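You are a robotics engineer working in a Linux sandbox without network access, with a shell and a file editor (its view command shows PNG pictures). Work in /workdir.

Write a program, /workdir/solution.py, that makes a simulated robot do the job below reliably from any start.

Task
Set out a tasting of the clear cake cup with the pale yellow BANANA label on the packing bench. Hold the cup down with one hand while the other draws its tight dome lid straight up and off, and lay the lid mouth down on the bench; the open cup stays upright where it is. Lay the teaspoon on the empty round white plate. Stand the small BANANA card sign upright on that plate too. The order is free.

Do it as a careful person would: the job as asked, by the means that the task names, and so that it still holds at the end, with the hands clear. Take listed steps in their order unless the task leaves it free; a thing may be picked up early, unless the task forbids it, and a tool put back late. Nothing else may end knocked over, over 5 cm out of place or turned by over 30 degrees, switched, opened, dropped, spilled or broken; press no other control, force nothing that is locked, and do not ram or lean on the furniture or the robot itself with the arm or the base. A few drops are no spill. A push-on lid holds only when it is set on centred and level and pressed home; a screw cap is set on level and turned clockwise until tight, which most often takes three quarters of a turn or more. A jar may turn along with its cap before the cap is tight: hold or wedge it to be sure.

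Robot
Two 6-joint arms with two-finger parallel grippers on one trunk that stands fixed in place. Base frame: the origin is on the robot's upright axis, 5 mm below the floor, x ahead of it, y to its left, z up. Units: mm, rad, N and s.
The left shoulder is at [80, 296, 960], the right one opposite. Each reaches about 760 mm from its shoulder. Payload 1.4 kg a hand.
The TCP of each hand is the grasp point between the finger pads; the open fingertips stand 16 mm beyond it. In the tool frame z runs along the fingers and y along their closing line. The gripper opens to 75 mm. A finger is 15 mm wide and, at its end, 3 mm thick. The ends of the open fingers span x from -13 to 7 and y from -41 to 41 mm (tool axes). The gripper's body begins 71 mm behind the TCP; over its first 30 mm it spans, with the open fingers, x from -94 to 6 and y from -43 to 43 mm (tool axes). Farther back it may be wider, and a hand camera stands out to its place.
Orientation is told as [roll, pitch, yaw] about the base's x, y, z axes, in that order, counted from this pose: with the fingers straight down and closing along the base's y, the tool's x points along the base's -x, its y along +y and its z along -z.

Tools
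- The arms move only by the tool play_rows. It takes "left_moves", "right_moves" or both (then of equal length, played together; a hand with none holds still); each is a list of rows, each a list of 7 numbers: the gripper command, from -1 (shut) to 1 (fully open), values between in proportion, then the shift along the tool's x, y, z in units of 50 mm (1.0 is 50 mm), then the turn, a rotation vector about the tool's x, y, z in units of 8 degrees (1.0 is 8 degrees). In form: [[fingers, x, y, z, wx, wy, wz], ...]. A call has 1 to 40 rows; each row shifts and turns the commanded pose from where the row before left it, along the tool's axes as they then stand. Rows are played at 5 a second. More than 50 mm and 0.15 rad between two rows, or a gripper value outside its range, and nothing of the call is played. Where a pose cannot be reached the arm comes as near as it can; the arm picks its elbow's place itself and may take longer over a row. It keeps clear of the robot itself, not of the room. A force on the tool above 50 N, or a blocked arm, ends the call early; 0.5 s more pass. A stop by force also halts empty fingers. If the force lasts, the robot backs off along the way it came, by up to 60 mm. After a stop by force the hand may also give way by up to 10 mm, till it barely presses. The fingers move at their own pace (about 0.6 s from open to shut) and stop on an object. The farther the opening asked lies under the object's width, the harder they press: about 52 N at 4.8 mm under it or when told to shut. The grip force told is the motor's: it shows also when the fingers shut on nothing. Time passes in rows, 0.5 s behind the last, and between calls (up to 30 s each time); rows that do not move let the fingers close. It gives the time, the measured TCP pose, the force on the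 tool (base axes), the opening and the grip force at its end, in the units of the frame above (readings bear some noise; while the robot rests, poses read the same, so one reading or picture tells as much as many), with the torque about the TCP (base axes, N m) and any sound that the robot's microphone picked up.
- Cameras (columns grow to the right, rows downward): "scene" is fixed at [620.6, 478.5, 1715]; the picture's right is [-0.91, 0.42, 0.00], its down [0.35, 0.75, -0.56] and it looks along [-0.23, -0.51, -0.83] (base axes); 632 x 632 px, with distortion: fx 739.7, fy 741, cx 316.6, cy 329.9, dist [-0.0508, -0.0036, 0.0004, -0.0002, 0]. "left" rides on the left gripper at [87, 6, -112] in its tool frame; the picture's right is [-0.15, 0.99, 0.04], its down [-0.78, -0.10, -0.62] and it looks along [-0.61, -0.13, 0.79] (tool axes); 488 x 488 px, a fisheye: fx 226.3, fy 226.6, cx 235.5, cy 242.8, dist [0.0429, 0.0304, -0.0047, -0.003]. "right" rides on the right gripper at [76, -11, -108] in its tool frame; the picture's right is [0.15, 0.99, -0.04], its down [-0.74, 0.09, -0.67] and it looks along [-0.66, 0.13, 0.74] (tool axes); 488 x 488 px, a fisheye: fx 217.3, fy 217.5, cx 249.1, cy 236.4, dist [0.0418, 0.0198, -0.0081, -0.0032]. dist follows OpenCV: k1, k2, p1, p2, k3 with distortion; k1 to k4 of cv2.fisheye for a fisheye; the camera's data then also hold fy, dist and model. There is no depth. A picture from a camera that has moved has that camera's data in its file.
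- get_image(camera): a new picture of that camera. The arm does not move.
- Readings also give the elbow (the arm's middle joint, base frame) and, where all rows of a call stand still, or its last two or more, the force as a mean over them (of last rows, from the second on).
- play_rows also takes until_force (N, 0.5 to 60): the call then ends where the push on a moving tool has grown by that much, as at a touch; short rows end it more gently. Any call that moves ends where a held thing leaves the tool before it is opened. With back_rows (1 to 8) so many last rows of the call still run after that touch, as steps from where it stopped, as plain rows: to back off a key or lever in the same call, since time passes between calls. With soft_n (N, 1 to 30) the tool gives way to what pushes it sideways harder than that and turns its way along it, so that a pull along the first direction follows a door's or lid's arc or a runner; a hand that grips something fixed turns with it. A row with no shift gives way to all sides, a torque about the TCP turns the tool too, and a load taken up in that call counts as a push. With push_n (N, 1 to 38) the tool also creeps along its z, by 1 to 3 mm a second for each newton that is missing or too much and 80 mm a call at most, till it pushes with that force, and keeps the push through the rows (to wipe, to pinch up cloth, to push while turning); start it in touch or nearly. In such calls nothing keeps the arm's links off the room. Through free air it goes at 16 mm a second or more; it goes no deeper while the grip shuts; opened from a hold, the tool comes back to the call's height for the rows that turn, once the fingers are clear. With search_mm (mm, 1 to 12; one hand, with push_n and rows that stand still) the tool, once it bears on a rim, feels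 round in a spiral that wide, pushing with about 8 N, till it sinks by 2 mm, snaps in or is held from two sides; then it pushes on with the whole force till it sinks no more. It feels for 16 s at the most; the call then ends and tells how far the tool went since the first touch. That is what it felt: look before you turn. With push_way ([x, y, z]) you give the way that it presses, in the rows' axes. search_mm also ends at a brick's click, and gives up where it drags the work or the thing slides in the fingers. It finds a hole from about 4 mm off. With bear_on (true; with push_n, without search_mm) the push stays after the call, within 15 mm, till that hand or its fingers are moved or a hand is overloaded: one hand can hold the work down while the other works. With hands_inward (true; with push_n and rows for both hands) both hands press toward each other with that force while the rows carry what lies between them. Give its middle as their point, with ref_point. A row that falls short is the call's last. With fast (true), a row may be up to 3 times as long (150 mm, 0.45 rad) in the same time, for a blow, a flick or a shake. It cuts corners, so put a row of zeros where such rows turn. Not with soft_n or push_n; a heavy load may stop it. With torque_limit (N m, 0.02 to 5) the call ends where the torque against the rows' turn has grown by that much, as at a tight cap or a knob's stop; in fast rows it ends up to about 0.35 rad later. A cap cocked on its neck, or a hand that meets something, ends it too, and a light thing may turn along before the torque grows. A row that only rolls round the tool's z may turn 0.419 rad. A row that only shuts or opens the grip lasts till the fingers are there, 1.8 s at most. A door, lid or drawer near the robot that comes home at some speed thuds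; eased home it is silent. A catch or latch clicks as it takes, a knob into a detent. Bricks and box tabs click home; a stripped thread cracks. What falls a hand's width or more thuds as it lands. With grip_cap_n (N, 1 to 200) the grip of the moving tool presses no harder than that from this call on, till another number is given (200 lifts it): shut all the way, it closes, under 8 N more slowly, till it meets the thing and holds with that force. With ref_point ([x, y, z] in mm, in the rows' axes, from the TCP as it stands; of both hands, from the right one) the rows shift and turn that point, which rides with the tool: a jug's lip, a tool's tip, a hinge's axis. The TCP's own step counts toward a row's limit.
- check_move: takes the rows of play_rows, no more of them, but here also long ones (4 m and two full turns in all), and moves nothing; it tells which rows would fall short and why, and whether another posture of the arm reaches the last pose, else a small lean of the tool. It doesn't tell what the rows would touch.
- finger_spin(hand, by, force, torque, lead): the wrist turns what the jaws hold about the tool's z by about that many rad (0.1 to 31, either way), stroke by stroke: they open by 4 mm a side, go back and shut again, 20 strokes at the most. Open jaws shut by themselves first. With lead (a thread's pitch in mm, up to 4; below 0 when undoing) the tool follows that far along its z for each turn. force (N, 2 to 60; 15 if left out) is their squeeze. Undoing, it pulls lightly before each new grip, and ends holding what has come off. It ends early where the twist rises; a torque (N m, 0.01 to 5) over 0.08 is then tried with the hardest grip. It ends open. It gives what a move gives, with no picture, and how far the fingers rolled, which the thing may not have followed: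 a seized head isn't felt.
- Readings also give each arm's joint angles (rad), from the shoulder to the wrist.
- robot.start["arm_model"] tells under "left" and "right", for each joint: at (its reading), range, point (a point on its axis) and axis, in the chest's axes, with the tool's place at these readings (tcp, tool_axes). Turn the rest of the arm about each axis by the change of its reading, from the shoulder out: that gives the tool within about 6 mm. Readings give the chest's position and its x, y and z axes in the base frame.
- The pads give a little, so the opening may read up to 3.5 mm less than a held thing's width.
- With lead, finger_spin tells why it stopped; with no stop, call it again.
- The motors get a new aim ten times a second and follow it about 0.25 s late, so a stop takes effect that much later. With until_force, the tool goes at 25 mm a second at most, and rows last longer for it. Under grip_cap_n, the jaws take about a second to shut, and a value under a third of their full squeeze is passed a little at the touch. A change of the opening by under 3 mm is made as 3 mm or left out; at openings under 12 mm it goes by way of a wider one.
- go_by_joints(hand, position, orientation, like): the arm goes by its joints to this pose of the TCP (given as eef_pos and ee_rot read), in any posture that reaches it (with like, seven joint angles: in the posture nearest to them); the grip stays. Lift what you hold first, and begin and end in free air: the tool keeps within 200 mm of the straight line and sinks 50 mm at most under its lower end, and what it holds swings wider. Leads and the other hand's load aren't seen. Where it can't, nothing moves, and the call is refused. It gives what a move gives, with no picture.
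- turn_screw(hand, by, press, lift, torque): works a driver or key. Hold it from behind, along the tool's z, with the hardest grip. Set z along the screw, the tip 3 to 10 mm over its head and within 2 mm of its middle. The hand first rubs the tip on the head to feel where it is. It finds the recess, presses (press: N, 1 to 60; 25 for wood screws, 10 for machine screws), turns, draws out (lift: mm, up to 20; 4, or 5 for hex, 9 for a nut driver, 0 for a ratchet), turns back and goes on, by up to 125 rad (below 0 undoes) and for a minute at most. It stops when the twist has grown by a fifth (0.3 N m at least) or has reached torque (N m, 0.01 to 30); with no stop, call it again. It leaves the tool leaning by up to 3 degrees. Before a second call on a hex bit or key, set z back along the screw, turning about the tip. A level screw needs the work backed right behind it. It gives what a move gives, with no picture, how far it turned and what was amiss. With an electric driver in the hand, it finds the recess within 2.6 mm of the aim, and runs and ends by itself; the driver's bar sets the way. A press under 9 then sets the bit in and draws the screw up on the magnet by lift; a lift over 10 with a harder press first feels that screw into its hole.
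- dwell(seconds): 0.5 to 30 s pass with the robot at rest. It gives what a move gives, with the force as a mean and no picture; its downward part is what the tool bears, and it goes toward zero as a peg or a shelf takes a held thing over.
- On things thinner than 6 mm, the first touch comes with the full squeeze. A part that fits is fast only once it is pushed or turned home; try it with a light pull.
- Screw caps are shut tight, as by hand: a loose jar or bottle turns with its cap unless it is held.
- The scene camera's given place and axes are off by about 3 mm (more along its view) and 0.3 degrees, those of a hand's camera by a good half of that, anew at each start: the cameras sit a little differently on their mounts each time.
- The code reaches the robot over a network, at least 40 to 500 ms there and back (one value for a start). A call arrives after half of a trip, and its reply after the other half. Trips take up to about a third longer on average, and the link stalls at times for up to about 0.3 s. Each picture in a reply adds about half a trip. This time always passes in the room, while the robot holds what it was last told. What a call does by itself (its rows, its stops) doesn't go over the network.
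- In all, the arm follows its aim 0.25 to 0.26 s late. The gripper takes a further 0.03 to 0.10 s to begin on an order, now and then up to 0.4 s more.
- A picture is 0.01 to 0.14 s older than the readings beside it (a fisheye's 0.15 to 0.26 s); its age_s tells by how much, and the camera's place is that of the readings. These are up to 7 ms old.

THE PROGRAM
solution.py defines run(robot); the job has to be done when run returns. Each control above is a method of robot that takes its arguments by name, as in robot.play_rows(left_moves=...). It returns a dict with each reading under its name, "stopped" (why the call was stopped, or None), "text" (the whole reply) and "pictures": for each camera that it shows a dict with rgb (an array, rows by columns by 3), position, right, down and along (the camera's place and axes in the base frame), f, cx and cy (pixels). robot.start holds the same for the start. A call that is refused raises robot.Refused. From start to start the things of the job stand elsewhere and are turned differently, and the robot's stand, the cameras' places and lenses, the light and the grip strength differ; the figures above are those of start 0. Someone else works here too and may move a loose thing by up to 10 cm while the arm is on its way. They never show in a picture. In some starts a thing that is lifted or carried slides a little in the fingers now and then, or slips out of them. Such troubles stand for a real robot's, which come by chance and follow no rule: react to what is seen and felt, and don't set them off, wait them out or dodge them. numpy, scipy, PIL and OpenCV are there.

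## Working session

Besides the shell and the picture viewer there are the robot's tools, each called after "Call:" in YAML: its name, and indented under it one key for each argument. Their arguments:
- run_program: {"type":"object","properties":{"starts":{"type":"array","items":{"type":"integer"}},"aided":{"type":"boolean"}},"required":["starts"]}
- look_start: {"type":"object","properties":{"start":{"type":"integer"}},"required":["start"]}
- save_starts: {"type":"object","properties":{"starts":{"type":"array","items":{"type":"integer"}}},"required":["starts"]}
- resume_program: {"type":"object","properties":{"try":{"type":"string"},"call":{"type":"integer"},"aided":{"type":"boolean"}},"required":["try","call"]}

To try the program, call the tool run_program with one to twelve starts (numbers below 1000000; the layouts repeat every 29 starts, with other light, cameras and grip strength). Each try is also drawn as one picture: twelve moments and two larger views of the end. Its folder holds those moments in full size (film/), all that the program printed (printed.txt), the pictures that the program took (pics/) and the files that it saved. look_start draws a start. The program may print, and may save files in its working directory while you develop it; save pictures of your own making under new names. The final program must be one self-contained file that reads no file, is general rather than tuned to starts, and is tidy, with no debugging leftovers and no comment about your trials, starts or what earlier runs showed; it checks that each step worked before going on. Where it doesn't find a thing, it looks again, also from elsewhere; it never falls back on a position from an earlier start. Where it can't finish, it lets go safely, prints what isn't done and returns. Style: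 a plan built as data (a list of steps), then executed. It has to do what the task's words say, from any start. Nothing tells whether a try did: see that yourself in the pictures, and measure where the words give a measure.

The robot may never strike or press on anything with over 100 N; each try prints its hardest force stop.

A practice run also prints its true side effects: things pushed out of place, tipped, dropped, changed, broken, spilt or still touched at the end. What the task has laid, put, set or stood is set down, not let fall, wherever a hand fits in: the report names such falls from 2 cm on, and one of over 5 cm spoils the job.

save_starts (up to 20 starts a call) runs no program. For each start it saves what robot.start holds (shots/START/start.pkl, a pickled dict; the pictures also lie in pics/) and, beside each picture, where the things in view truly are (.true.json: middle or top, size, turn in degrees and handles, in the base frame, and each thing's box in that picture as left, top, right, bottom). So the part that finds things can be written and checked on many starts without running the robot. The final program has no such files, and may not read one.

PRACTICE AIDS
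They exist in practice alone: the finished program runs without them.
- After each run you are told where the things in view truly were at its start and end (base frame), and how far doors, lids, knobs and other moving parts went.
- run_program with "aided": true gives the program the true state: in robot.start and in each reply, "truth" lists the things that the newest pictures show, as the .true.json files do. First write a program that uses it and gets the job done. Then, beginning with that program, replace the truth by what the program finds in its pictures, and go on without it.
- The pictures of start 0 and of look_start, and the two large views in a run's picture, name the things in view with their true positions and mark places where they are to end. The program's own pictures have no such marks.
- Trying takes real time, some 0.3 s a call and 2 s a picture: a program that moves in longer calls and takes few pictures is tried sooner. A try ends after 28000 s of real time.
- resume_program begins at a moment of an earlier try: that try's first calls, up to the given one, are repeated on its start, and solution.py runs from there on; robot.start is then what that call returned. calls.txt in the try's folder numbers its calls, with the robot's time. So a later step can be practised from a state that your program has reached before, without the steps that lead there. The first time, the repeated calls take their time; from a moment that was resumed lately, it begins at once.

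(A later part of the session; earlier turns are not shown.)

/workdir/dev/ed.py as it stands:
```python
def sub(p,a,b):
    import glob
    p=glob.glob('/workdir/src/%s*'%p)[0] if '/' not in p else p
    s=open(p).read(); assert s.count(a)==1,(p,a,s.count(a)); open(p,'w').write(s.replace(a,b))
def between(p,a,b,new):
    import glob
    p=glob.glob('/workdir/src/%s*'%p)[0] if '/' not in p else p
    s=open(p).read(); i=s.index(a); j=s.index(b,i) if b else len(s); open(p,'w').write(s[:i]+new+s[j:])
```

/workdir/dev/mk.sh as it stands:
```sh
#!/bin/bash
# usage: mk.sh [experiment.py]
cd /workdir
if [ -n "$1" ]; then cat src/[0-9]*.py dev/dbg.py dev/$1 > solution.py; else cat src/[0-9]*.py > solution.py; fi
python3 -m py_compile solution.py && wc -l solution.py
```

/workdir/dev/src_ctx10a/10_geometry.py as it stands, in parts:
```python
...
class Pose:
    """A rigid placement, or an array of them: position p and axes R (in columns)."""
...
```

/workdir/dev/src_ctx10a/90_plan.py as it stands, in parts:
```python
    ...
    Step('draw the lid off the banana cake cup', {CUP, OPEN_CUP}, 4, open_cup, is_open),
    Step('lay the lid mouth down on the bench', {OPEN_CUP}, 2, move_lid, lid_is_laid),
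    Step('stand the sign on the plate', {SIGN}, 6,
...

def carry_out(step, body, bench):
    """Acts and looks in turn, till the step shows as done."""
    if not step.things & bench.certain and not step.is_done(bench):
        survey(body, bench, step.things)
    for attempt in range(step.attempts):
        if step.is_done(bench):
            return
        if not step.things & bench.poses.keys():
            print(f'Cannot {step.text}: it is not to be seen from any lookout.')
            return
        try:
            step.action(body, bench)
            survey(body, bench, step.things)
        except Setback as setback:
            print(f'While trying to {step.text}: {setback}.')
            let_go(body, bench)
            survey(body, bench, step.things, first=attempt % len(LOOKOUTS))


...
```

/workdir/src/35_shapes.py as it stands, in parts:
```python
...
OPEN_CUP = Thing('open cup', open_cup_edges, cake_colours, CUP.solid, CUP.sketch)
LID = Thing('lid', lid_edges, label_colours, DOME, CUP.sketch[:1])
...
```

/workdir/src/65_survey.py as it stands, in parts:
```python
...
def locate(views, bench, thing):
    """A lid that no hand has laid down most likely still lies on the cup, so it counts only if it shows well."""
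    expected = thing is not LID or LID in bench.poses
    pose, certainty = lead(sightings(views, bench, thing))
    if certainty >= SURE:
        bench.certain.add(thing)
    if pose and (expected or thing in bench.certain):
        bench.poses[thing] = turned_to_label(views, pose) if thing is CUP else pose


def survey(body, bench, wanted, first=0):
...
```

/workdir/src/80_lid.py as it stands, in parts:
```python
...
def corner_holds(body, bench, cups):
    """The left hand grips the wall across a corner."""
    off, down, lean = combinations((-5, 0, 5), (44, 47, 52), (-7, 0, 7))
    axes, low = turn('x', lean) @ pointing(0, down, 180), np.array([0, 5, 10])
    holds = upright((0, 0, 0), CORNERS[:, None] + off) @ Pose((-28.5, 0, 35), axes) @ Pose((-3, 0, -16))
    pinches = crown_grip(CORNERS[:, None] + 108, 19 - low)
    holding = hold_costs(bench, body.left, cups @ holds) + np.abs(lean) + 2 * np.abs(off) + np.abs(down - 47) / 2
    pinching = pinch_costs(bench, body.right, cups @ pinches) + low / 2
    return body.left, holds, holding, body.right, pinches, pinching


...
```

```bash
cd /workdir && cat src/50_arms.py src/75_handle.py
```

```text
# ---------------------------------------------------------------- moving the arms

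FULL_OPENING = 75.0
FULL_SQUEEZE = 200.0
ROWS_PER_CALL = 40
NO_LOAD = np.zeros((0, 3))


class Setback(Exception):
    """A step did not go as it should."""


class Slip(Setback):
    """What a hand held has left it."""


class Body:
    """The robot with its newest readings."""

    def __init__(self, robot):
        self.robot = robot
        self.readings = robot.start
        self.sounds = ''
        self.left, self.right = self.arms = Arm(self, 'left'), Arm(self, 'right')

    def play(self, paths, **options):
        """Plays equally long lists of commanded poses, one for each arm that moves. Tells whether all were reached."""
        moves = {f'{arm.side}_moves': arm.rows(path) for arm, path in paths.items()}
        try:
            self.readings = self.robot.play_rows(**moves, **options)
        except self.robot.Refused as refusal:
            raise Setback(f'a move was refused: {refusal}') from refusal
        stopped, text = self.readings['stopped'], self.readings['text']
        self.sounds += str(self.readings.get('heard') or '')
        last_row = re.search(r'hand out of reach.*?row (\d+)', text)
        for arm in self.arms:
            *_, before, last = [arm.command] * 2 + paths.get(arm, [])[:last_row and int(last_row[1])]
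            short = re.search(arm.side + r' hand out of reach.*?short by ([\d.]+) mm', text)
            lacking = min(float(short[1]) / (norm(last.p - before.p) + 0.1), 1) if short else 0
            arm.command = arm.pose if stopped else last.toward(before, lacking)
            if stopped and 'left the tool' in stopped and f'({arm.side} hand)' in stopped:
                arm.load = NO_LOAD
        if stopped:
            raise (Slip if 'left the tool' in stopped else Setback)(f'a move was stopped: {stopped}')
        return not last_row

    def sweep(self, aims, rows):
        """Moves the arms' commanded poses together, in at least so many rows. Tells whether they got there."""
        aims = {arm: reachable(arm.side, aim) for arm, aim in aims.items()}
        rows = max(rows, 1 + int(np.max([np.divide(arm.command.gap(aim), (30, 6)) for arm, aim in aims.items()])))
        shares = np.arange(1, rows + 1) / rows
        return self.play({arm: [arm.command.toward(aim, share) for share in shares] for arm, aim in aims.items()})

    def view(self, camera):
        view = View(self.robot.get_image(camera=camera)['pictures'][camera])
        for arm in self.arms:
            own = arm.side == camera
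            for part in hand_parts(arm.width)[:3 if own else None]:
                view.hide(arm.pose.place(part), 3 if own else 8)
        return view


class Arm:
    def __init__(self, body, side):
        self.body, self.side = body, side
        self.command = self.pose
        self.opening = self.width
        self.load = NO_LOAD  # points on what it carries, in tool axes
        self.loaded_at = None

    def reading(self, name):
        return self.body.readings[f'{self.side}_{name}']

    @property
    def pose(self):
        axes = Rotation.from_euler('xyz', self.reading('ee_rot')).as_matrix() @ np.diag([-1, 1, -1])
        return Pose(self.reading('eef_pos'), axes)

    @property
    def width(self):
        return self.reading('width')

    def view(self):
        return self.body.view(self.side)

    def rows(self, path):
        fingers = float(np.clip(2 * self.opening / FULL_OPENING - 1, -1, 1))
        steps = [before.inverse() @ after for before, after in zip([self.command] + path, path)]
        return [[fingers, *(step.p / 50).tolist(), *(np.degrees(to_rotvec(step.R)) / 8).tolist()] for step in steps]

    def follow(self, way, pace):
        """Moves the commanded pose through the given ones, by at most `pace` mm a row."""
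        way = [self.command] + [reachable(self.side, pose) for pose in way]
        gaps = np.array([a.gap(b) for a, b in zip(way, way[1:])])
        marks = np.r_[0, np.cumsum(np.maximum(gaps[:, 0] / pace, gaps[:, 1] / min(7.5, pace / 2)) + 1e-6)]
        stops = np.interp(np.linspace(0, marks[-1], int(np.ceil(marks[-1])) + 1)[1:], marks, np.arange(len(way)))
        legs = np.minimum(stops.astype(int), len(way) - 2)
        path = [way[leg].toward(way[leg + 1], stop - leg) for leg, stop in zip(legs, stops)]
        for first in range(0, len(path), ROWS_PER_CALL):
            self.body.play({self: path[first:first + ROWS_PER_CALL]})

    def glide(self, target, pace=10.0):
        """Goes straight to a pose, allowing for the lag that the joints have now."""
        aim = Pose(self.command.p + target.p - self.pose.p, target.R @ self.pose.R.T @ self.command.R)
        self.follow([aim], pace)

    def reach(self, target, within=1.5, pace=10.0, nudges=8):
        """Goes to a pose and nudges the sticking joints till the readings show it there (mm and degrees)."""
        if slack(self.side, target) < -40:
            raise Setback(f'a place is beyond the {self.side} arm')
        if max(self.pose.gap(target)) > 8:
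            self.glide(target, pace)
        per_degree = np.radians([1, 1, 1, *np.degrees([1, 1, 1])])[:, None]
        for _ in range(nudges):
            if max(self.pose.gap(target)) < within or norm(self.reading('wrist_force')) > 20:
                break
            if norm(self.command.p - self.pose.p) > 45:
                self.follow([self.pose], pace)
                raise Setback(f'something is in the way of the {self.side} hand')
            joints = within_limits(joints_for(self.side, self.command))
            slopes = jacobian(self.side, joints) * per_degree
            miss = np.r_[target.p - self.pose.p, np.degrees(to_rotvec(target.R @ self.pose.R.T))]
            nudge = np.linalg.solve(slopes.T @ slopes + 0.25 * np.eye(6), slopes.T @ miss)
            self.follow([tool_pose(self.side, within_limits(joints + 0.85 * nudge))], pace)

    def travel(self, target, floor, pace=35.0):
        """Swings to a pose by the joints, raised at the shoulder so that hand and load pass above `floor(points)`."""
        ends = [within_limits(joints_for(self.side, pose)) for pose in (self.command, target)]
        joints = np.linspace(*ends, 25)
        lifts = np.arange(40.0)[:, None] * np.array([0, -1, 0, 0, 0, 0])
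        points = tool_pose(self.side, joints[:, None] + lifts).place(np.r_[hand_points(self.width), self.load])
        needed = np.argmax(np.all(points[..., 2] >= floor(points), -1), 1)
        arch = np.minimum(np.maximum.accumulate(needed), np.maximum.accumulate(needed[::-1])[::-1])
        joints = joints + lifts[arch]
        joints = np.r_[np.linspace(ends[0], joints[0], 6), joints, np.linspace(joints[-1], ends[1], 6)]
        self.follow([tool_pose(self.side, q) for q in joints], pace)

    def touch_down(self, target):
        """Lowers the hand toward a pose, and a little beyond if need be, till it stops sinking."""
        heights = [self.pose.p[2]]
        while len(heights) < 18 and heights[-1] > target.p[2] - 25:
            drift = np.clip(0.4 * (target.p - self.pose.p), -1, 1)
            self.follow([self.command.shifted((drift[0], drift[1], -3.5))], 3.5)
            heights.append(self.pose.p[2])
            slack_taken_up = heights[0] - heights[-1] > 4 or len(heights) > 7
            if slack_taken_up and len(heights) > 2 and heights[-3] - heights[-1] < 2:
                return

    def ease_off(self):
        """Raises the aim till the hand no longer bears down on what it holds."""
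        height = self.pose.p[2]
        for _ in range(8):
            if self.pose.p[2] < height + 1.5:
                self.budge(4 * UP)

    def grip(self, opening, squeeze=FULL_SQUEEZE):
        self.opening = opening
        with suppress(Slip):
            self.body.play({self: [self.command] * 2}, grip_cap_n=squeeze)

    def open_wide(self):
        """A small change of the opening may be left out; it is then ordered anew, by way of a feeble grip."""
        self.grip(FULL_OPENING)
        for _ in range(5):
            if self.reading('grip_force') > 1:
                self.grip(0, 1)
                self.grip(FULL_OPENING, 1)

    def carry(self, thing, held):
        self.load, self.loaded_at = held.inverse().place(thing.solid[::1 + len(thing.solid) // 40]), self.pose

    def budge(self, shift, pace=5.0):
        self.follow([self.command.shifted(shift)], pace)


# ---------------------------------------------------------------- taking and setting down

def track(view, thing, pose):
    """Where a thing that is expected at about this pose shows in a view; None if it doesn't."""
    best, sight = thing.fit(view, pose, 6), pose.p - view.camera.p
    across = unit(np.cross(sight, UP))
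    for aside, step in ((0.09, 60), (0.18, 36)):
        if best.quality < thing.least_quality + 0.1:
            for x, y, _ in aside * heading(np.arange(0, 360, step)):
                nearby = pose.shifted(x * across * norm(sight) + y * np.cross(sight, across))
                best = max(best, thing.fit(view, nearby, 6), key=lambda seen: seen.quality)
    if thing is SIGN:  # its long edges fit nearly as well when they are slid along themselves
        slid = [thing.fit(view, best.pose @ Pose((x, 0, 0)), 4) for x in (-20, 0, 20)]
        best = max(best, *slid, key=lambda seen: seen.quality)
    return best.pose if best.quality > thing.least_quality and thing.colours(view, best.pose) > 0.3 else None


def close_in(arm, thing, pose, stations, within=2.5):
    """Takes the hand through poses told in the thing's axes, steering by its camera. Returns the pose as seen."""
    for station in stations:
        arm.reach(pose @ station, within)
        pose = track(arm.view(), thing, pose)
        if pose is None:
            raise Setback(f'the {thing.name} is not where it was')
    return pose


def take(bench, thing, plan):
    arm, pose = plan.arm, bench.poses.pop(thing)
    arm.opening = HANDLING[thing].opening
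    arm.travel(pose @ vantage(thing, plan.grasp), bench.high_road)
    pose = close_in(arm, thing, pose, [vantage(thing, plan.grasp)])
    if thing is SPOON:
        pose = close_in(arm, thing, pose, [short_of(plan.grasp, 35)])
        arm.reach(pose @ plan.grasp.raised(10))
        arm.touch_down(pose @ plan.grasp)
    else:
        arm.reach(pose @ short_of(plan.grasp, 45), within=4)
        arm.reach(pose @ plan.grasp, within=2.5)
    arm.grip(0)
    if arm.width < THINNEST:
        raise Setback(f'the fingers missed the {thing.name}')
    arm.carry(thing, plan.held)
    arm.budge(55 * UP, 8)


def release(arm, parting=22):
    arm.load = NO_LOAD
    arm.grip(min(arm.width + parting, FULL_OPENING))
    arm.follow([arm.command.raised(20), short_of(arm.command, 55).raised(20)], 10)


def set_down(bench, thing, plan):
    arm, plate = plan.arm, bench.poses[PLATE]
    final = plate.inverse() @ plan.spot @ plan.held
    arm.travel(plate @ final.raised(45), bench.high_road if thing is SPOON else bench.low_road, pace=20)
    if bench.over_plate(plan.spot.p):
        plate = close_in(arm, PLATE, plate, [final.raised(45), final.raised(25)])
    arm.grip(0, HANDLING[thing].gentle)
    arm.reach(plate @ final.raised(14))
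    arm.touch_down(plate @ final)
    bench.poses[thing] = plan.spot
    release(arm, HANDLING[thing].parting)


def put_on_plate(thing, body, bench):
    plan = plan_transfer(body.arms, bench, thing)
    if np.isinf(plan.cost):
        raise Setback(f'no hand can take the {thing.name}')
    take(bench, thing, plan)
    set_down(bench, thing, plan)


def let_go(body, bench):
    """Puts back what a hand still carries, and takes both hands up and away."""
    for arm in reversed(body.arms):
        with suppress(Setback):
            if len(arm.load):
                arm.travel(arm.loaded_at.raised(30), bench.low_road, pace=20)
                arm.reach(arm.loaded_at.raised(15))
                arm.touch_down(arm.loaded_at)
        with suppress(Setback):
            if arm.pose.p[2] < bench.level + CLUTTER_HEIGHT + 30:
                release(arm)
```

```bash
cd /workdir && ls runs | tail -8; cut -c1-200 runs/067_start209/printed.txt | grep -v '^MV' | head -80
```

```text
065_start208
066_start208
067_start106
067_start200
067_start208
067_start209
067_start23
067_start7
```

```bash
cd /workdir; ls runs/067_start209; wc runs/067_start209/printed.txt; cut -c1-220 runs/067_start209/printed.txt | head -60; cat dev/r.py | head -40
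```

```text
calls.txt
dbg.txt
film
film.png
log.pkl
moves.pkl
pics
printed.txt
solution.py
0 0 0 runs/067_start209/printed.txt
import sys,glob,re
run=sys.argv[1] if len(sys.argv)>1 else sorted(glob.glob('/workdir/runs/*'))[-1].split('/')[-1][:3]
for d in sorted(glob.glob(f'/workdir/runs/{run}_*')):
    s=int(d.split('start')[-1]); o=[]; c0=None
    for l in open(d+'/dbg.txt'):
        l=l.rstrip(); m=re.search(r'cup \[ *(\d+) +(\d+) +\d+\] y(\S+) t(\d+)',l)
        if m:
            c=[int(x) for x in m.groups()]; c0=c0 or c; cup='(%d,%d)'%(c[0]-c0[0],c[1]-c0[1])+(' t%d'%c[3] if c[3]>3 else '')
        else: cup=''
        w=l.split()
        if l.startswith('survey'):
            for p in l.split(' ',2)[-1].split('; '):
                n=[int(x) for x in re.findall(r'-?\d+',p)]
                if len(n)>1 and (max(map(abs,n[:2]))>18 or (len(n)>2 and abs(n[2])>8)): o.append('S%s{%s}'%(w[1],p))
        elif l.startswith('take'): o.append('T%s %s %s c%s d%s'%(w[1],w[2][-5:],w[3][0],w[5],w[7]))
        elif l.startswith('  release'): o.append('rel w%s %s'%(w[2],w[-1]))
        elif l.startswith('open'): o.append('O%s %s c%s %s %s %s'%(w[1],w[2][0],w[4],w[5],w[6],cup))
        elif l.startswith('   end'): o.append('L%s P%s w%s'%(w[1],w[2],l.split(']')[-1]))
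        elif l.startswith('   slip'): o.append('slip')
        elif l.startswith('   cramped'): o.append('cr')
        elif l.startswith('  after'): o.append(cup)
        elif l.startswith('>>'): o.append(l[:60])
        elif l.startswith('   !'): o.append('!'+w[1]+' '+w[-1])
        elif l.startswith('     '): o.append('?%s%s'%(w[-2][-5:],w[-1])) if float(w[-1])<0.3 else 0
        elif l.startswith('END'): o.append('END '+cup+' '+','.join(re.findall(r' t(\d+)',l)))
        elif l.startswith('ENOUGH'): o.append(l)
    print('%d[%d]:'%(s,s%29),'; '.join(o))
```

```bash
cd /workdir && cut -c1-230 runs/067_start209/dbg.txt | head -70
```

```text
     sign 0.37
survey 11 plate -4,1 z-7; cup 9,2 y0; spoon 4,-1 y-1; sign -5,0 y0
take 11 teaspoon right cost 64 dn 52 spot [ 545. -120.  908.] 0.0
  w 1.7
  release 49 2.3 teaspoon [ 557 -123  924] y-11 t88
survey 60 plate -5,1 z-7; cup 8,1 y0; spoon -7,-1 y2; sign -5,-1 y0
open 63 right cost 51 s0 t0 hold 57/4 pinch dn 20 cup [592 240 934] y-69 t0
>> the banana cake cup is not where it was.
survey 78 plate -5,1 z-7; cup 9,2 y0; spoon -15,1 y-5; sign -4,-1 y0
nudge 83 cup [592 240 934] y-69 t0
open 102 left cost 47 s25 t6 hold -63/47 pinch dn 9 cup [565 234 934] y-61 t0
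   end 3.0 4.5/0 ] 68.0 54.3 pop 141
  after cup [575 236 934] y-64 t0
  lay 146 [578.  60. 842.] 5.0 54.3
survey 169 plate -5,1 z-7; cup 11,1; lid -14,-4; spoon -16,2 y-6; sign -4,0 y0
take 169 sign right cost 30 dn 44 spot [ 535. -175.  908.] 150.0
  w 2.0
  release 195 2.3 sign [ 537 -171  939] y148 t3
     teaspoon 0.06
survey 206 plate -4,1 z-7; cup 11,2; lid -14,-3; spoon 86,-28 y170; sign -3,1 y2
>> NOT done: lay the teaspoon on the plate.
END cup [575 236 934] y-64 t0 | lid [568  54 925] y-101 t0 | teaspoon [ 554 -125  922] y-18 t18 | sign [ 537 -170  937] y148 t0 | plate [ 549 -160  916] y89 t0
```

```bash
cd /workdir && cat src/60_bench.py | sed -n 1,40p
```

```text
# ---------------------------------------------------------------- what is known of the bench

MAP_CORNER, MAP_SHAPE, CELL = np.array([200.0, -750.0]), (110, 225), 6.0
USUAL_LEVEL, CLUTTER_HEIGHT = 900.0, 110.0


def map_cells(points):
    cells = np.clip(((points[..., :2] - MAP_CORNER) / CELL).round(), 0, np.array(MAP_SHAPE) - 1).astype(np.int32)
    return cells[..., 0], cells[..., 1]


def footprint(points):
    hull = cv2.convexHull(np.stack(map_cells(points)[::-1], -1))
    return cv2.fillConvexPoly(np.zeros(MAP_SHAPE, np.float32), hull, 1)


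class Bench:
    """The height of the top, the poses of the things of the job, and maps of what is bare and what is cluttered."""

    def __init__(self):
        self.level = USUAL_LEVEL
        self.poses = {}
        self.certain = set()
        self.lid_is_off = False
        self.cup_home = None
        self.bare = np.zeros(MAP_SHAPE, np.float32)
        self.cluttered = np.zeros(MAP_SHAPE, np.float32)

    @property
    def places(self):
        x, y = np.indices(MAP_SHAPE) * CELL + MAP_CORNER[:, None, None]
        return vector(x, y, self.level)

    def places_in_reach(self):
        places = self.places
        nearest = np.min([norm(places - shoulder) for shoulder in SHOULDER.values()], 0)
        return places[(nearest < 720) & (places[..., 0] > 280)]
```

```bash
cd /workdir && cp -r src dev/src_ctx11a && python3 - <<'E'
exec(open('/workdir/dev/ed.py').read())
sub('60',"        self.certain = set()\n","        self.certain = set()  # things that showed well in the newest survey\n        self.settled = set()  # things that have been seen where they are to end\n")
sub('65','''    """A lid that no hand has laid down most likely still lies on the cup, so it counts only if it shows well."""
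    expected = thing is not LID or LID in bench.poses
''','''    """A doubtful sighting neither moves a settled thing nor counts for a lid that no hand has laid down."""
    last = bench.poses.get(thing)
''')
sub('65','''        bench.certain.add(thing)
    if pose and (expected or thing in bench.certain):
''','''        bench.certain.add(thing)
    elif thing in bench.settled or (thing is LID and not last):
        pose = last
    if pose:
''')
sub('90',"{OPEN_CUP}, 2, move_lid","{OPEN_CUP, LID}, 2, move_lid")
sub('90','''        carry_out(step, body, bench)
    for step''','''        carry_out(step, body, bench)
        if step.is_done(bench):
            bench.settled |= step.things
    for step''')
sub('80',"(44, 47, 52)","(43, 47, 52)")
sub('80',"Pose((-28.5, 0, 35), axes)","Pose((-28.7, 0, 38), axes)")
E
awk 'length>120' src/*.py; grep -n "def locate" -A12 src/65_survey.py; bash dev/mk.sh
```

```text
112:def locate(views, bench, thing):
113-    """A doubtful sighting neither moves a settled thing nor counts for a lid that no hand has laid down."""
114-    last = bench.poses.get(thing)
115-    pose, certainty = lead(sightings(views, bench, thing))
116-    if certainty >= SURE:
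117-        bench.certain.add(thing)
118-    elif thing in bench.settled or (thing is LID and not last):
119-        pose = last
120-    if pose:
121-        bench.poses[thing] = turned_to_label(views, pose) if thing is CUP else pose
122-
123-
124-def survey(body, bench, wanted, first=0):
1635 solution.py
```

Call:
run_program:
  starts: [210,211,212,213,214,215,216,217,218,219]

```text
start 210: the program ran to its end; ended at 281 s after 191 calls; force stops 0; side effects: none; picture: runs/068_start210/film.png
truly, at the start (base frame, mm): banana cake cup middle [511.0, 146.0, 938.0], turned -79.0 degrees; teaspoon middle [409.0, 35.0, 917.0], turned 135.0 degrees; side plate middle [460.0, -155.0, 920.0], turned 89.0 degrees; banana sign middle [514.0, -306.0, 935.0], turned -132.0 degrees; banana dome lid middle [511.0, 146.0, 984.0], turned -79.0 degrees; small banana cake middle [511.0, 146.0, 944.0], turned -51.0 degrees; carrot dome lid middle [595.0, -594.0, 984.0], turned -57.0 degrees; small carrot cake middle [595.0, -594.0, 944.0], turned -130.0 degrees; carrot cake cup middle [595.0, -594.0, 938.0], turned -57.0 degrees
truly, at the end (base frame, mm): banana cake cup middle [513.0, 149.0, 938.0], turned -80.0 degrees; teaspoon middle [461.0, -186.0, 924.0], turned -177.0 degrees; side plate middle [460.0, -155.0, 920.0], turned 88.0 degrees; banana sign middle [472.0, -136.0, 941.0], turned -178.0 degrees; small banana cake middle [513.0, 148.0, 944.0], turned -52.0 degrees; spare silk sunflower middle [682.0, -376.0, 960.0], turned 89.0 degrees; cream jug middle [648.0, -198.0, 960.0], turned -138.0 degrees; bud pot middle [679.0, -376.0, 936.0], turned 89.0 degrees; carrot dome lid middle [595.0, -594.0, 984.0], turned -57.0 degrees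; small carrot cake middle [595.0, -594.0, 944.0], turned -130.0 degrees; carrot cake cup middle [595.0, -594.0, 938.0], turned -57.0 degrees; microwave door middle [768.0, 214.0, 1051.0], turned to 0.0 degrees (shut 0.0, open 100.0); glass of glaze middle [668.0, -82.0, 952.0], turned 67.0 degrees
truly, parts that move: microwave door turns from 0 (shut) to 100 (open) degrees: 0 at the start, 0 to 0 on the way, 0 at the end; microwave power dial turns from 0 (shut) to 180 (open) degrees: 180 at the start, 180 to 180 on the way, 180 at the end; microwave timer dial turns from 0 (shut) to 300 (open) degrees: 0 at the start, 0 to 0 on the way, 0 at the end; left bench cupboard door turns from 0 (shut) to 108 (open) degrees: 0 at the start, 0 to 0 on the way, 0 at the end; microwave turntable turns from 0 (shut) to 90 (open) degrees: 0 at the start, 0 to 0 on the way, 0 at the end; stand mixer beater turns from 0 (shut) to 180 (open) degrees: 0 at the start, 0 to 0 on the way, 0 at the end
While trying to lay the teaspoon on the plate: the teaspoon is not where it was.
Done: lay the teaspoon on the plate.
Done: draw the lid off the banana cake cup.
Done: lay the lid mouth down on the bench.
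Done: stand the sign on the plate.

start 211: the program ran to its end; ended at 399 s after 218 calls; force stops 0; side effects: none; picture: runs/068_start211/film.png
truly, at the start (base frame, mm): banana cake cup middle [532.0, 207.0, 936.0], turned -109.0 degrees; teaspoon middle [402.0, 137.0, 915.0], turned 81.0 degrees; side plate middle [433.0, -55.0, 918.0], turned 9.0 degrees; banana sign middle [465.0, -252.0, 933.0], turned 133.0 degrees; small banana cake middle [532.0, 207.0, 942.0], turned -81.0 degrees; banana dome lid middle [532.0, 207.0, 982.0], turned -109.0 degrees; right bench cupboard door middle [390.0, -414.0, 518.0], turned to 0.0 degrees (shut 0.0, open 108.0); bud pot middle [706.0, -319.0, 934.0], turned 90.0 degrees; spare silk sunflower middle [709.0, -318.0, 958.0], turned 90.0 degrees; left bench cupboard door middle [393.0, 152.0, 518.0], turned to 0.0 degrees (shut 0.0, open 108.0); cream jug middle [678.0, -148.0, 958.0], turned 145.0 degrees; carrot cake cup middle [671.0, -523.0, 936.0], turned -39.0 degrees; small carrot cake middle [671.0, -523.0, 942.0], turned -112.0 degrees; carrot dome lid middle [671.0, -523.0, 982.0], turned -39.0 degrees
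truly, at the end (base frame, mm): banana cake cup middle [545.0, 190.0, 936.0], turned -106.0 degrees; teaspoon middle [440.0, -21.0, 923.0], turned 173.0 degrees; side plate middle [433.0, -55.0, 918.0], turned 9.0 degrees; banana sign middle [434.0, -72.0, 939.0], turned 177.0 degrees; banana dome lid middle [531.0, 316.0, 926.0], turned 113.0 degrees; small banana cake middle [545.0, 190.0, 942.0], turned -76.0 degrees; spare silk sunflower middle [709.0, -318.0, 958.0], turned 90.0 degrees; carrot dome lid middle [671.0, -523.0, 982.0], turned -39.0 degrees; bud pot middle [706.0, -319.0, 934.0], turned 90.0 degrees; cream jug middle [678.0, -148.0, 958.0], turned 145.0 degrees; small carrot cake middle [671.0, -523.0, 942.0], turned -112.0 degrees; carrot cake cup middle [671.0, -523.0, 936.0], turned -39.0 degrees; microwave door middle [792.0, 272.0, 1049.0], turned to 0.0 degrees (shut 0.0, open 100.0)
truly, parts that move: right bench cupboard door turns from 0 (shut) to 108 (open) degrees: 0 at the start, 0 to 0 on the way, 0 at the end; left bench cupboard door turns from 0 (shut) to 108 (open) degrees: 0 at the start, 0 to 0 on the way, 0 at the end; microwave door turns from 0 (shut) to 100 (open) degrees: 0 at the start, 0 to 0 on the way, 0 at the end; microwave power dial turns from 0 (shut) to 180 (open) degrees: 180 at the start, 180 to 180 on the way, 180 at the end; microwave timer dial turns from 0 (shut) to 300 (open) degrees: 0 at the start, 0 to 0 on the way, 0 at the end; microwave turntable turns from 0 (shut) to 90 (open) degrees: 0 at the start, 0 to 0 on the way, 0 at the end; stand mixer beater turns from 0 (shut) to 180 (open) degrees: 0 at the start, 0 to 0 on the way, 0 at the end
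While trying to draw the lid off the banana cake cup: the lid has slipped out of the fingers.
While trying to lay the lid mouth down on the bench: the lid is not where it was.
While trying to lay the lid mouth down on the bench: the lid is not where it was.
While trying to stand the sign on the plate: the fingers missed the sign.
Done: lay the teaspoon on the plate.
Done: draw the lid off the banana cake cup.
NOT done: lay the lid mouth down on the bench.
Done: stand the sign on the plate.

start 212: the program ran to its end; ended at 429 s after 295 calls; force stops 0; side effects: none; picture: runs/068_start212/film.png
truly, at the start (base frame, mm): banana cake cup middle [628.0, 318.0, 927.0], turned -91.0 degrees; teaspoon middle [597.0, 178.0, 906.0], turned 19.0 degrees; side plate middle [547.0, -65.0, 909.0], turned 74.0 degrees; banana sign middle [514.0, -249.0, 924.0], turned -85.0 degrees; small banana cake middle [628.0, 318.0, 933.0], turned -63.0 degrees; banana dome lid middle [628.0, 318.0, 974.0], turned -91.0 degrees; right bench cupboard door middle [502.0, -308.0, 509.0], turned to 0.0 degrees (shut 0.0, open 108.0); left bench cupboard door middle [503.0, 259.0, 509.0], turned to 0.0 degrees (shut 0.0, open 108.0); carrot cake cup middle [772.0, -457.0, 927.0], turned -33.0 degrees; small carrot cake middle [772.0, -457.0, 933.0], turned -106.0 degrees; glass of glaze middle [773.0, 142.0, 942.0], turned 88.0 degrees; carrot dome lid middle [772.0, -457.0, 974.0], turned -33.0 degrees; spare silk sunflower middle [821.0, -211.0, 950.0], turned 90.0 degrees; bud pot middle [818.0, -211.0, 925.0], turned 90.0 degrees
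truly, at the end (base frame, mm): banana cake cup middle [639.0, 314.0, 927.0], turned -113.0 degrees; teaspoon middle [548.0, -32.0, 914.0], turned -4.0 degrees; side plate middle [547.0, -65.0, 909.0], turned 74.0 degrees; banana sign middle [555.0, -80.0, 930.0], turned 179.0 degrees; small banana cake middle [638.0, 314.0, 934.0], turned -87.0 degrees; banana dome lid middle [611.0, 140.0, 918.0], turned -87.0 degrees; carrot dome lid middle [772.0, -457.0, 974.0], turned -33.0 degrees
truly, parts that move: right bench cupboard door turns from 0 (shut) to 108 (open) degrees: 0 at the start, 0 to 0 on the way, 0 at the end; left bench cupboard door turns from 0 (shut) to 108 (open) degrees: 0 at the start, 0 to 0 on the way, 0 at the end; microwave power dial turns from 0 (shut) to 180 (open) degrees: 180 at the start, 180 to 180 on the way, 180 at the end; microwave timer dial turns from 0 (shut) to 300 (open) degrees: 0 at the start, 0 to 0 on the way, 0 at the end; microwave door turns from 0 (shut) to 100 (open) degrees: 0 at the start, 0 to 0 on the way, 0 at the end
While trying to lay the teaspoon on the plate: the fingers missed the teaspoon.
While trying to lay the teaspoon on the plate: the fingers missed the teaspoon.
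Done: lay the teaspoon on the plate.
Done: draw the lid off the banana cake cup.
Done: lay the lid mouth down on the bench.
Done: stand the sign on the plate.

start 213: the program ran to its end; ended at 249 s after 163 calls; force stops 0; side effects: none; picture: runs/068_start213/film.png
truly, at the start (base frame, mm): banana cake cup middle [530.0, 148.0, 929.0], turned -81.0 degrees; teaspoon middle [442.0, 79.0, 908.0], turned 84.0 degrees; side plate middle [515.0, -150.0, 911.0], turned -45.0 degrees; banana sign middle [538.0, -318.0, 926.0], turned -108.0 degrees; small banana cake middle [530.0, 148.0, 935.0], turned -53.0 degrees; banana dome lid middle [530.0, 148.0, 976.0], turned -81.0 degrees; cream jug middle [700.0, -248.0, 951.0], turned 178.0 degrees; right bench cupboard door middle [433.0, -496.0, 511.0], turned to 0.0 degrees (shut 0.0, open 108.0)
truly, at the end (base frame, mm): banana cake cup middle [535.0, 147.0, 929.0], turned -81.0 degrees; teaspoon middle [515.0, -118.0, 916.0], turned 2.0 degrees; side plate middle [517.0, -147.0, 911.0], turned -45.0 degrees; banana sign middle [527.0, -167.0, 932.0], turned -180.0 degrees; small banana cake middle [535.0, 147.0, 935.0], turned -53.0 degrees; banana dome lid middle [598.0, -462.0, 919.0], turned -127.0 degrees; cream jug middle [700.0, -248.0, 951.0], turned 178.0 degrees; spare silk sunflower middle [749.0, -389.0, 952.0], turned 92.0 degrees; bud pot middle [746.0, -389.0, 927.0], turned 92.0 degrees; carrot dome lid middle [681.0, -618.0, 976.0], turned -85.0 degrees
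truly, parts that move: right bench cupboard door turns from 0 (shut) to 108 (open) degrees: 0 at the start, 0 to 0 on the way, 0 at the end; microwave door turns from 0 (shut) to 100 (open) degrees: 0 at the start, 0 to 0 on the way, 0 at the end; microwave power dial turns from 0 (shut) to 180 (open) degrees: 180 at the start, 180 to 180 on the way, 180 at the end; microwave timer dial turns from 0 (shut) to 300 (open) degrees: 0 at the start, 0 to 0 on the way, 0 at the end; left bench cupboard door turns from 0 (shut) to 108 (open) degrees: 0 at the start, 0 to 0 on the way, 0 at the end; stand mixer head turns from 0 (shut) to 50 (open) degrees: -0 at the start, -0 to -0 on the way, -0 at the end; stand mixer beater turns from 0 (shut) to 180 (open) degrees: 0 at the start, 0 to 0 on the way, 0 at the end
Done: lay the teaspoon on the plate.
Done: draw the lid off the banana cake cup.
Done: lay the lid mouth down on the bench.
Done: stand the sign on the plate.

start 214: the program ran to its end; ended at 397 s after 254 calls; force stops 0; side effects: none; picture: runs/068_start214/film.png
truly, at the start (base frame, mm): banana cake cup middle [547.0, 204.0, 930.0], turned -87.0 degrees; teaspoon middle [413.0, 108.0, 909.0], turned 101.0 degrees; side plate middle [475.0, -241.0, 912.0], turned -102.0 degrees; banana sign middle [550.0, -412.0, 926.0], turned -176.0 degrees; small banana cake middle [547.0, 204.0, 936.0], turned -59.0 degrees; banana dome lid middle [547.0, 204.0, 976.0], turned -87.0 degrees; cream jug middle [655.0, -145.0, 952.0], turned -171.0 degrees; right bench cupboard door middle [436.0, -453.0, 512.0], turned to 0.0 degrees (shut 0.0, open 108.0); left bench cupboard door middle [411.0, 113.0, 512.0], turned to 0.0 degrees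 (shut 0.0, open 108.0); bud pot middle [747.0, -342.0, 928.0], turned 93.0 degrees; spare silk sunflower middle [750.0, -341.0, 952.0], turned 92.0 degrees
truly, at the end (base frame, mm): banana cake cup middle [548.0, 193.0, 930.0], turned -86.0 degrees; teaspoon middle [481.0, -204.0, 916.0], turned 9.0 degrees; side plate middle [479.0, -240.0, 912.0], turned -102.0 degrees; banana sign middle [486.0, -256.0, 932.0], turned 178.0 degrees; small banana cake middle [548.0, 194.0, 936.0], turned -59.0 degrees; banana dome lid middle [480.0, 32.0, 920.0], turned -118.0 degrees; cream jug middle [655.0, -145.0, 952.0], turned -171.0 degrees; spare silk sunflower middle [750.0, -341.0, 952.0], turned 92.0 degrees; bud pot middle [747.0, -342.0, 928.0], turned 93.0 degrees; microwave door middle [804.0, 253.0, 1043.0], turned to 0.0 degrees (shut 0.0, open 100.0)
truly, parts that move: right bench cupboard door turns from 0 (shut) to 108 (open) degrees: 0 at the start, 0 to 0 on the way, 0 at the end; left bench cupboard door turns from 0 (shut) to 108 (open) degrees: 0 at the start, 0 to 0 on the way, 0 at the end; microwave door turns from 0 (shut) to 100 (open) degrees: 0 at the start, 0 to 0 on the way, 0 at the end; microwave power dial turns from 0 (shut) to 180 (open) degrees: 180 at the start, 180 to 180 on the way, 180 at the end; microwave timer dial turns from 0 (shut) to 300 (open) degrees: 0 at the start, 0 to 0 on the way, 0 at the end; stand mixer beater turns from 0 (shut) to 180 (open) degrees: 0 at the start, 0 to 0 on the way, 0 at the end; microwave turntable turns from 0 (shut) to 90 (open) degrees: 0 at the start, 0 to 0 on the way, 0 at the end; cake turntable turns from 0 (shut) to 360 (open) degrees: -0 at the start, -0 to -0 on the way, -0 at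 the end
While trying to lay the teaspoon on the plate: a move was stopped: stopped in row 5 (right hand): the held thing left the tool; the commanded pose is now the measured one.
While trying to lay the teaspoon on the plate: a move was stopped: stopped in row 8 (right hand): the held thing left the tool; the commanded pose is now the measured one.
While trying to stand the sign on the plate: the fingers missed the sign.
Done: lay the teaspoon on the plate.
Done: draw the lid off the banana cake cup.
Done: lay the lid mouth down on the bench.
Done: stand the sign on the plate.

start 215: the program ran to its end; ended at 280 s after 194 calls; force stops 0; side effects: none; picture: runs/068_start215/film.png
truly, at the start (base frame, mm): banana cake cup middle [556.0, 232.0, 930.0], turned -80.0 degrees; teaspoon middle [531.0, 78.0, 909.0], turned 152.0 degrees; side plate middle [443.0, -65.0, 912.0], turned 60.0 degrees; banana sign middle [351.0, -303.0, 927.0], turned -129.0 degrees; banana dome lid middle [556.0, 232.0, 977.0], turned -80.0 degrees; small banana cake middle [556.0, 232.0, 937.0], turned -52.0 degrees; carrot dome lid middle [589.0, -586.0, 977.0], turned -129.0 degrees; small carrot cake middle [589.0, -586.0, 937.0], turned 158.0 degrees; carrot cake cup middle [589.0, -586.0, 930.0], turned -129.0 degrees
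truly, at the end (base frame, mm): banana cake cup middle [557.0, 221.0, 930.0], turned -78.0 degrees; teaspoon middle [452.0, -30.0, 918.0], turned 173.0 degrees; side plate middle [443.0, -65.0, 912.0], turned 60.0 degrees; banana sign middle [445.0, -78.0, 934.0], turned 179.0 degrees; small banana cake middle [557.0, 222.0, 937.0], turned -49.0 degrees; spare silk sunflower middle [675.0, -310.0, 953.0], turned 83.0 degrees; bud pot middle [672.0, -311.0, 928.0], turned 83.0 degrees; carrot dome lid middle [589.0, -586.0, 977.0], turned -129.0 degrees; small carrot cake middle [589.0, -586.0, 937.0], turned 158.0 degrees; banana dome lid middle [556.0, 60.0, 921.0], turned -107.0 degrees; carrot cake cup middle [589.0, -586.0, 930.0], turned -129.0 degrees; cream jug middle [667.0, -158.0, 952.0], turned -150.0 degrees
truly, parts that move: microwave power dial turns from 0 (shut) to 180 (open) degrees: 180 at the start, 180 to 180 on the way, 180 at the end; microwave timer dial turns from 0 (shut) to 300 (open) degrees: 0 at the start, 0 to 0 on the way, 0 at the end; microwave door turns from 0 (shut) to 100 (open) degrees: 0 at the start, 0 to 0 on the way, 0 at the end; stand mixer beater turns from 0 (shut) to 180 (open) degrees: 0 at the start, 0 to 0 on the way, 0 at the end; microwave turntable turns from 0 (shut) to 90 (open) degrees: 0 at the start, 0 to 0 on the way, 0 at the end; right bench cupboard door turns from 0 (shut) to 108 (open) degrees: 0 at the start, 0 to 0 on the way, 0 at the end
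Done: lay the teaspoon on the plate.
Done: draw the lid off the banana cake cup.
Done: lay the lid mouth down on the bench.
Done: stand the sign on the plate.

start 216: the program ran to its end; ended at 274 s after 200 calls; force stops 0; side effects: none; picture: runs/068_start216/film.png
truly, at the start (base frame, mm): banana cake cup middle [560.0, 272.0, 924.0], turned -111.0 degrees; teaspoon middle [461.0, 116.0, 904.0], turned 17.0 degrees; side plate middle [473.0, -97.0, 906.0], turned -9.0 degrees; banana sign middle [446.0, -258.0, 922.0], turned 129.0 degrees; banana dome lid middle [560.0, 272.0, 971.0], turned -111.0 degrees; small banana cake middle [560.0, 272.0, 931.0], turned -83.0 degrees; carrot dome lid middle [600.0, -546.0, 971.0], turned -57.0 degrees; small carrot cake middle [600.0, -546.0, 931.0], turned -130.0 degrees; carrot cake cup middle [600.0, -546.0, 924.0], turned -57.0 degrees
truly, at the end (base frame, mm): banana cake cup middle [534.0, 273.0, 924.0], turned -103.0 degrees; teaspoon middle [470.0, -63.0, 911.0], turned 2.0 degrees; side plate middle [474.0, -94.0, 906.0], turned -8.0 degrees; banana sign middle [456.0, -115.0, 928.0], turned 180.0 degrees; small banana cake middle [534.0, 273.0, 931.0], turned -73.0 degrees; spare silk sunflower middle [679.0, -298.0, 947.0], turned 84.0 degrees; carrot dome lid middle [600.0, -546.0, 971.0], turned -57.0 degrees; banana dome lid middle [545.0, 97.0, 915.0], turned -141.0 degrees; bud pot middle [677.0, -298.0, 922.0], turned 84.0 degrees; small carrot cake middle [600.0, -546.0, 931.0], turned -130.0 degrees; carrot cake cup middle [600.0, -546.0, 924.0], turned -57.0 degrees; cream jug middle [679.0, -136.0, 946.0], turned -162.0 degrees
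truly, parts that move: microwave power dial turns from 0 (shut) to 180 (open) degrees: 180 at the start, 180 to 180 on the way, 180 at the end; microwave timer dial turns from 0 (shut) to 300 (open) degrees: 0 at the start, 0 to 0 on the way, 0 at the end; microwave door turns from 0 (shut) to 100 (open) degrees: 0 at the start, 0 to 0 on the way, 0 at the end; left bench cupboard door turns from 0 (shut) to 108 (open) degrees: 0 at the start, 0 to 0 on the way, 0 at the end; stand mixer beater turns from 0 (shut) to 180 (open) degrees: 0 at the start, 0 to 0 on the way, 0 at the end; right bench cupboard door turns from 0 (shut) to 108 (open) degrees: 0 at the start, 0 to 0 on the way, 0 at the end
Done: lay the teaspoon on the plate.
Done: draw the lid off the banana cake cup.
Done: lay the lid mouth down on the bench.
Done: stand the sign on the plate.

start 217: the program ran to its end; ended at 296 s after 189 calls; force stops 0; side effects: none; picture: runs/068_start217/film.png
truly, at the start (base frame, mm): banana cake cup middle [626.0, 349.0, 931.0], turned -108.0 degrees; teaspoon middle [573.0, 223.0, 910.0], turned -176.0 degrees; side plate middle [591.0, 19.0, 913.0], turned 95.0 degrees; banana sign middle [554.0, -268.0, 928.0], turned -118.0 degrees; right bench cupboard door middle [492.0, -317.0, 513.0], turned to 0.0 degrees (shut 0.0, open 108.0); spare silk sunflower middle [812.0, -222.0, 954.0], turned 89.0 degrees; small banana cake middle [626.0, 349.0, 937.0], turned -80.0 degrees; bud pot middle [809.0, -222.0, 929.0], turned 90.0 degrees; banana dome lid middle [626.0, 349.0, 978.0], turned -108.0 degrees; carrot cake cup middle [774.0, -501.0, 931.0], turned -39.0 degrees; small carrot cake middle [774.0, -501.0, 937.0],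 turned -112.0 degrees; carrot dome lid middle [774.0, -501.0, 978.0], turned -39.0 degrees
truly, at the end (base frame, mm): banana cake cup middle [626.0, 349.0, 931.0], turned -108.0 degrees; teaspoon middle [599.0, 52.0, 918.0], turned 170.0 degrees; side plate middle [591.0, 19.0, 913.0], turned 95.0 degrees; banana sign middle [609.0, 1.0, 935.0], turned -180.0 degrees; banana dome lid middle [626.0, 349.0, 978.0], turned -108.0 degrees; small banana cake middle [626.0, 349.0, 937.0], turned -80.0 degrees
truly, parts that move: right bench cupboard door turns from 0 (shut) to 108 (open) degrees: 0 at the start, 0 to 0 on the way, 0 at the end; microwave power dial turns from 0 (shut) to 180 (open) degrees: 180 at the start, 180 to 180 on the way, 180 at the end; microwave timer dial turns from 0 (shut) to 300 (open) degrees: 0 at the start, 0 to 0 on the way, 0 at the end; microwave door turns from 0 (shut) to 100 (open) degrees: 0 at the start, 0 to 0 on the way, 0 at the end; left bench cupboard door turns from 0 (shut) to 108 (open) degrees: 0 at the start, 0 to 0 on the way, 0 at the end
While trying to draw the lid off the banana cake cup: the banana cake cup is not where it was.
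While trying to draw the lid off the banana cake cup: the banana cake cup is not where it was.
While trying to draw the lid off the banana cake cup: the banana cake cup is not where it was.
While trying to draw the lid off the banana cake cup: the banana cake cup is not where it was.
Cannot lay the lid mouth down on the bench: it is not to be seen from any lookout.
Done: lay the teaspoon on the plate.
NOT done: draw the lid off the banana cake cup.
NOT done: lay the lid mouth down on the bench.
Done: stand the sign on the plate.

start 218: the program ran to its end; ended at 347 s after 194 calls; force stops 0; side effects: none; picture: runs/068_start218/film.png
truly, at the start (base frame, mm): banana cake cup middle [560.0, 266.0, 938.0], turned -67.0 degrees; teaspoon middle [619.0, 184.0, 917.0], turned 7.0 degrees; side plate middle [548.0, -105.0, 920.0], turned 100.0 degrees; banana sign middle [449.0, -288.0, 934.0], turned -49.0 degrees; small banana cake middle [560.0, 266.0, 944.0], turned -39.0 degrees; banana dome lid middle [560.0, 266.0, 985.0], turned -67.0 degrees; left bench cupboard door middle [430.0, 193.0, 520.0], turned to 0.0 degrees (shut 0.0, open 108.0); right bench cupboard door middle [464.0, -373.0, 520.0], turned to 0.0 degrees (shut 0.0, open 108.0)
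truly, at the end (base frame, mm): banana cake cup middle [547.0, 263.0, 938.0], turned -66.0 degrees; teaspoon middle [549.0, -75.0, 925.0], turned -27.0 degrees; side plate middle [546.0, -103.0, 920.0], turned 100.0 degrees; banana sign middle [537.0, -130.0, 940.0], turned -23.0 degrees; small banana cake middle [547.0, 264.0, 944.0], turned -38.0 degrees; banana dome lid middle [588.0, 103.0, 928.0], turned -76.0 degrees; spare silk sunflower middle [777.0, -256.0, 961.0], turned 93.0 degrees; carrot dome lid middle [782.0, -428.0, 985.0], turned -48.0 degrees; microwave door middle [821.0, 339.0, 1051.0], turned to 0.0 degrees (shut 0.0, open 100.0); bud pot middle [774.0, -256.0, 936.0], turned 93.0 degrees
truly, parts that move: left bench cupboard door turns from 0 (shut) to 108 (open) degrees: 0 at the start, 0 to 0 on the way, 0 at the end; right bench cupboard door turns from 0 (shut) to 108 (open) degrees: 0 at the start, 0 to 0 on the way, 0 at the end; microwave power dial turns from 0 (shut) to 180 (open) degrees: 180 at the start, 180 to 180 on the way, 180 at the end; microwave timer dial turns from 0 (shut) to 300 (open) degrees: 0 at the start, 0 to 0 on the way, 0 at the end; microwave door turns from 0 (shut) to 100 (open) degrees: 0 at the start, 0 to 0 on the way, 0 at the end; microwave turntable turns from 0 (shut) to 90 (open) degrees: 0 at the start, 0 to 0 on the way, 0 at the end
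Done: lay the teaspoon on the plate.
Done: draw the lid off the banana cake cup.
Done: lay the lid mouth down on the bench.
Done: stand the sign on the plate.

start 219: the program ran to its end; ended at 422 s after 285 calls; force stops 0; side effects: none; picture: runs/068_start219/film.png
truly, at the start (base frame, mm): banana cake cup middle [644.0, 302.0, 932.0], turned -88.0 degrees; teaspoon middle [549.0, 245.0, 911.0], turned 136.0 degrees; side plate middle [630.0, -79.0, 914.0], turned 0.0 degrees; banana sign middle [619.0, -272.0, 929.0], turned 159.0 degrees; small banana cake middle [644.0, 302.0, 938.0], turned -60.0 degrees; banana dome lid middle [644.0, 302.0, 979.0], turned -88.0 degrees; left bench cupboard door middle [532.0, 239.0, 514.0], turned to 0.0 degrees (shut 0.0, open 108.0); right bench cupboard door middle [566.0, -326.0, 514.0], turned to 0.0 degrees (shut 0.0, open 108.0)
truly, at the end (base frame, mm): banana cake cup middle [665.0, 299.0, 932.0], turned -86.0 degrees; teaspoon middle [629.0, -112.0, 919.0], turned 174.0 degrees; side plate middle [630.0, -79.0, 914.0], turned 0.0 degrees; banana sign middle [640.0, -64.0, 935.0], turned 167.0 degrees; small banana cake middle [664.0, 298.0, 938.0], turned -63.0 degrees; banana dome lid middle [649.0, 458.0, 923.0], turned -67.0 degrees
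truly, parts that move: left bench cupboard door turns from 0 (shut) to 108 (open) degrees: 0 at the start, 0 to 0 on the way, 0 at the end; right bench cupboard door turns from 0 (shut) to 108 (open) degrees: 0 at the start, 0 to 0 on the way, 0 at the end; microwave power dial turns from 0 (shut) to 180 (open) degrees: 180 at the start, 180 to 180 on the way, 180 at the end; microwave timer dial turns from 0 (shut) to 300 (open) degrees: 0 at the start, 0 to 0 on the way, 0 at the end; microwave door turns from 0 (shut) to 100 (open) degrees: 0 at the start, 0 to 0 on the way, 0 at the end
While trying to lay the teaspoon on the plate: the teaspoon is not where it was.
Done: lay the teaspoon on the plate.
Done: draw the lid off the banana cake cup.
Done: lay the lid mouth down on the bench.
Done: stand the sign on the plate.
```

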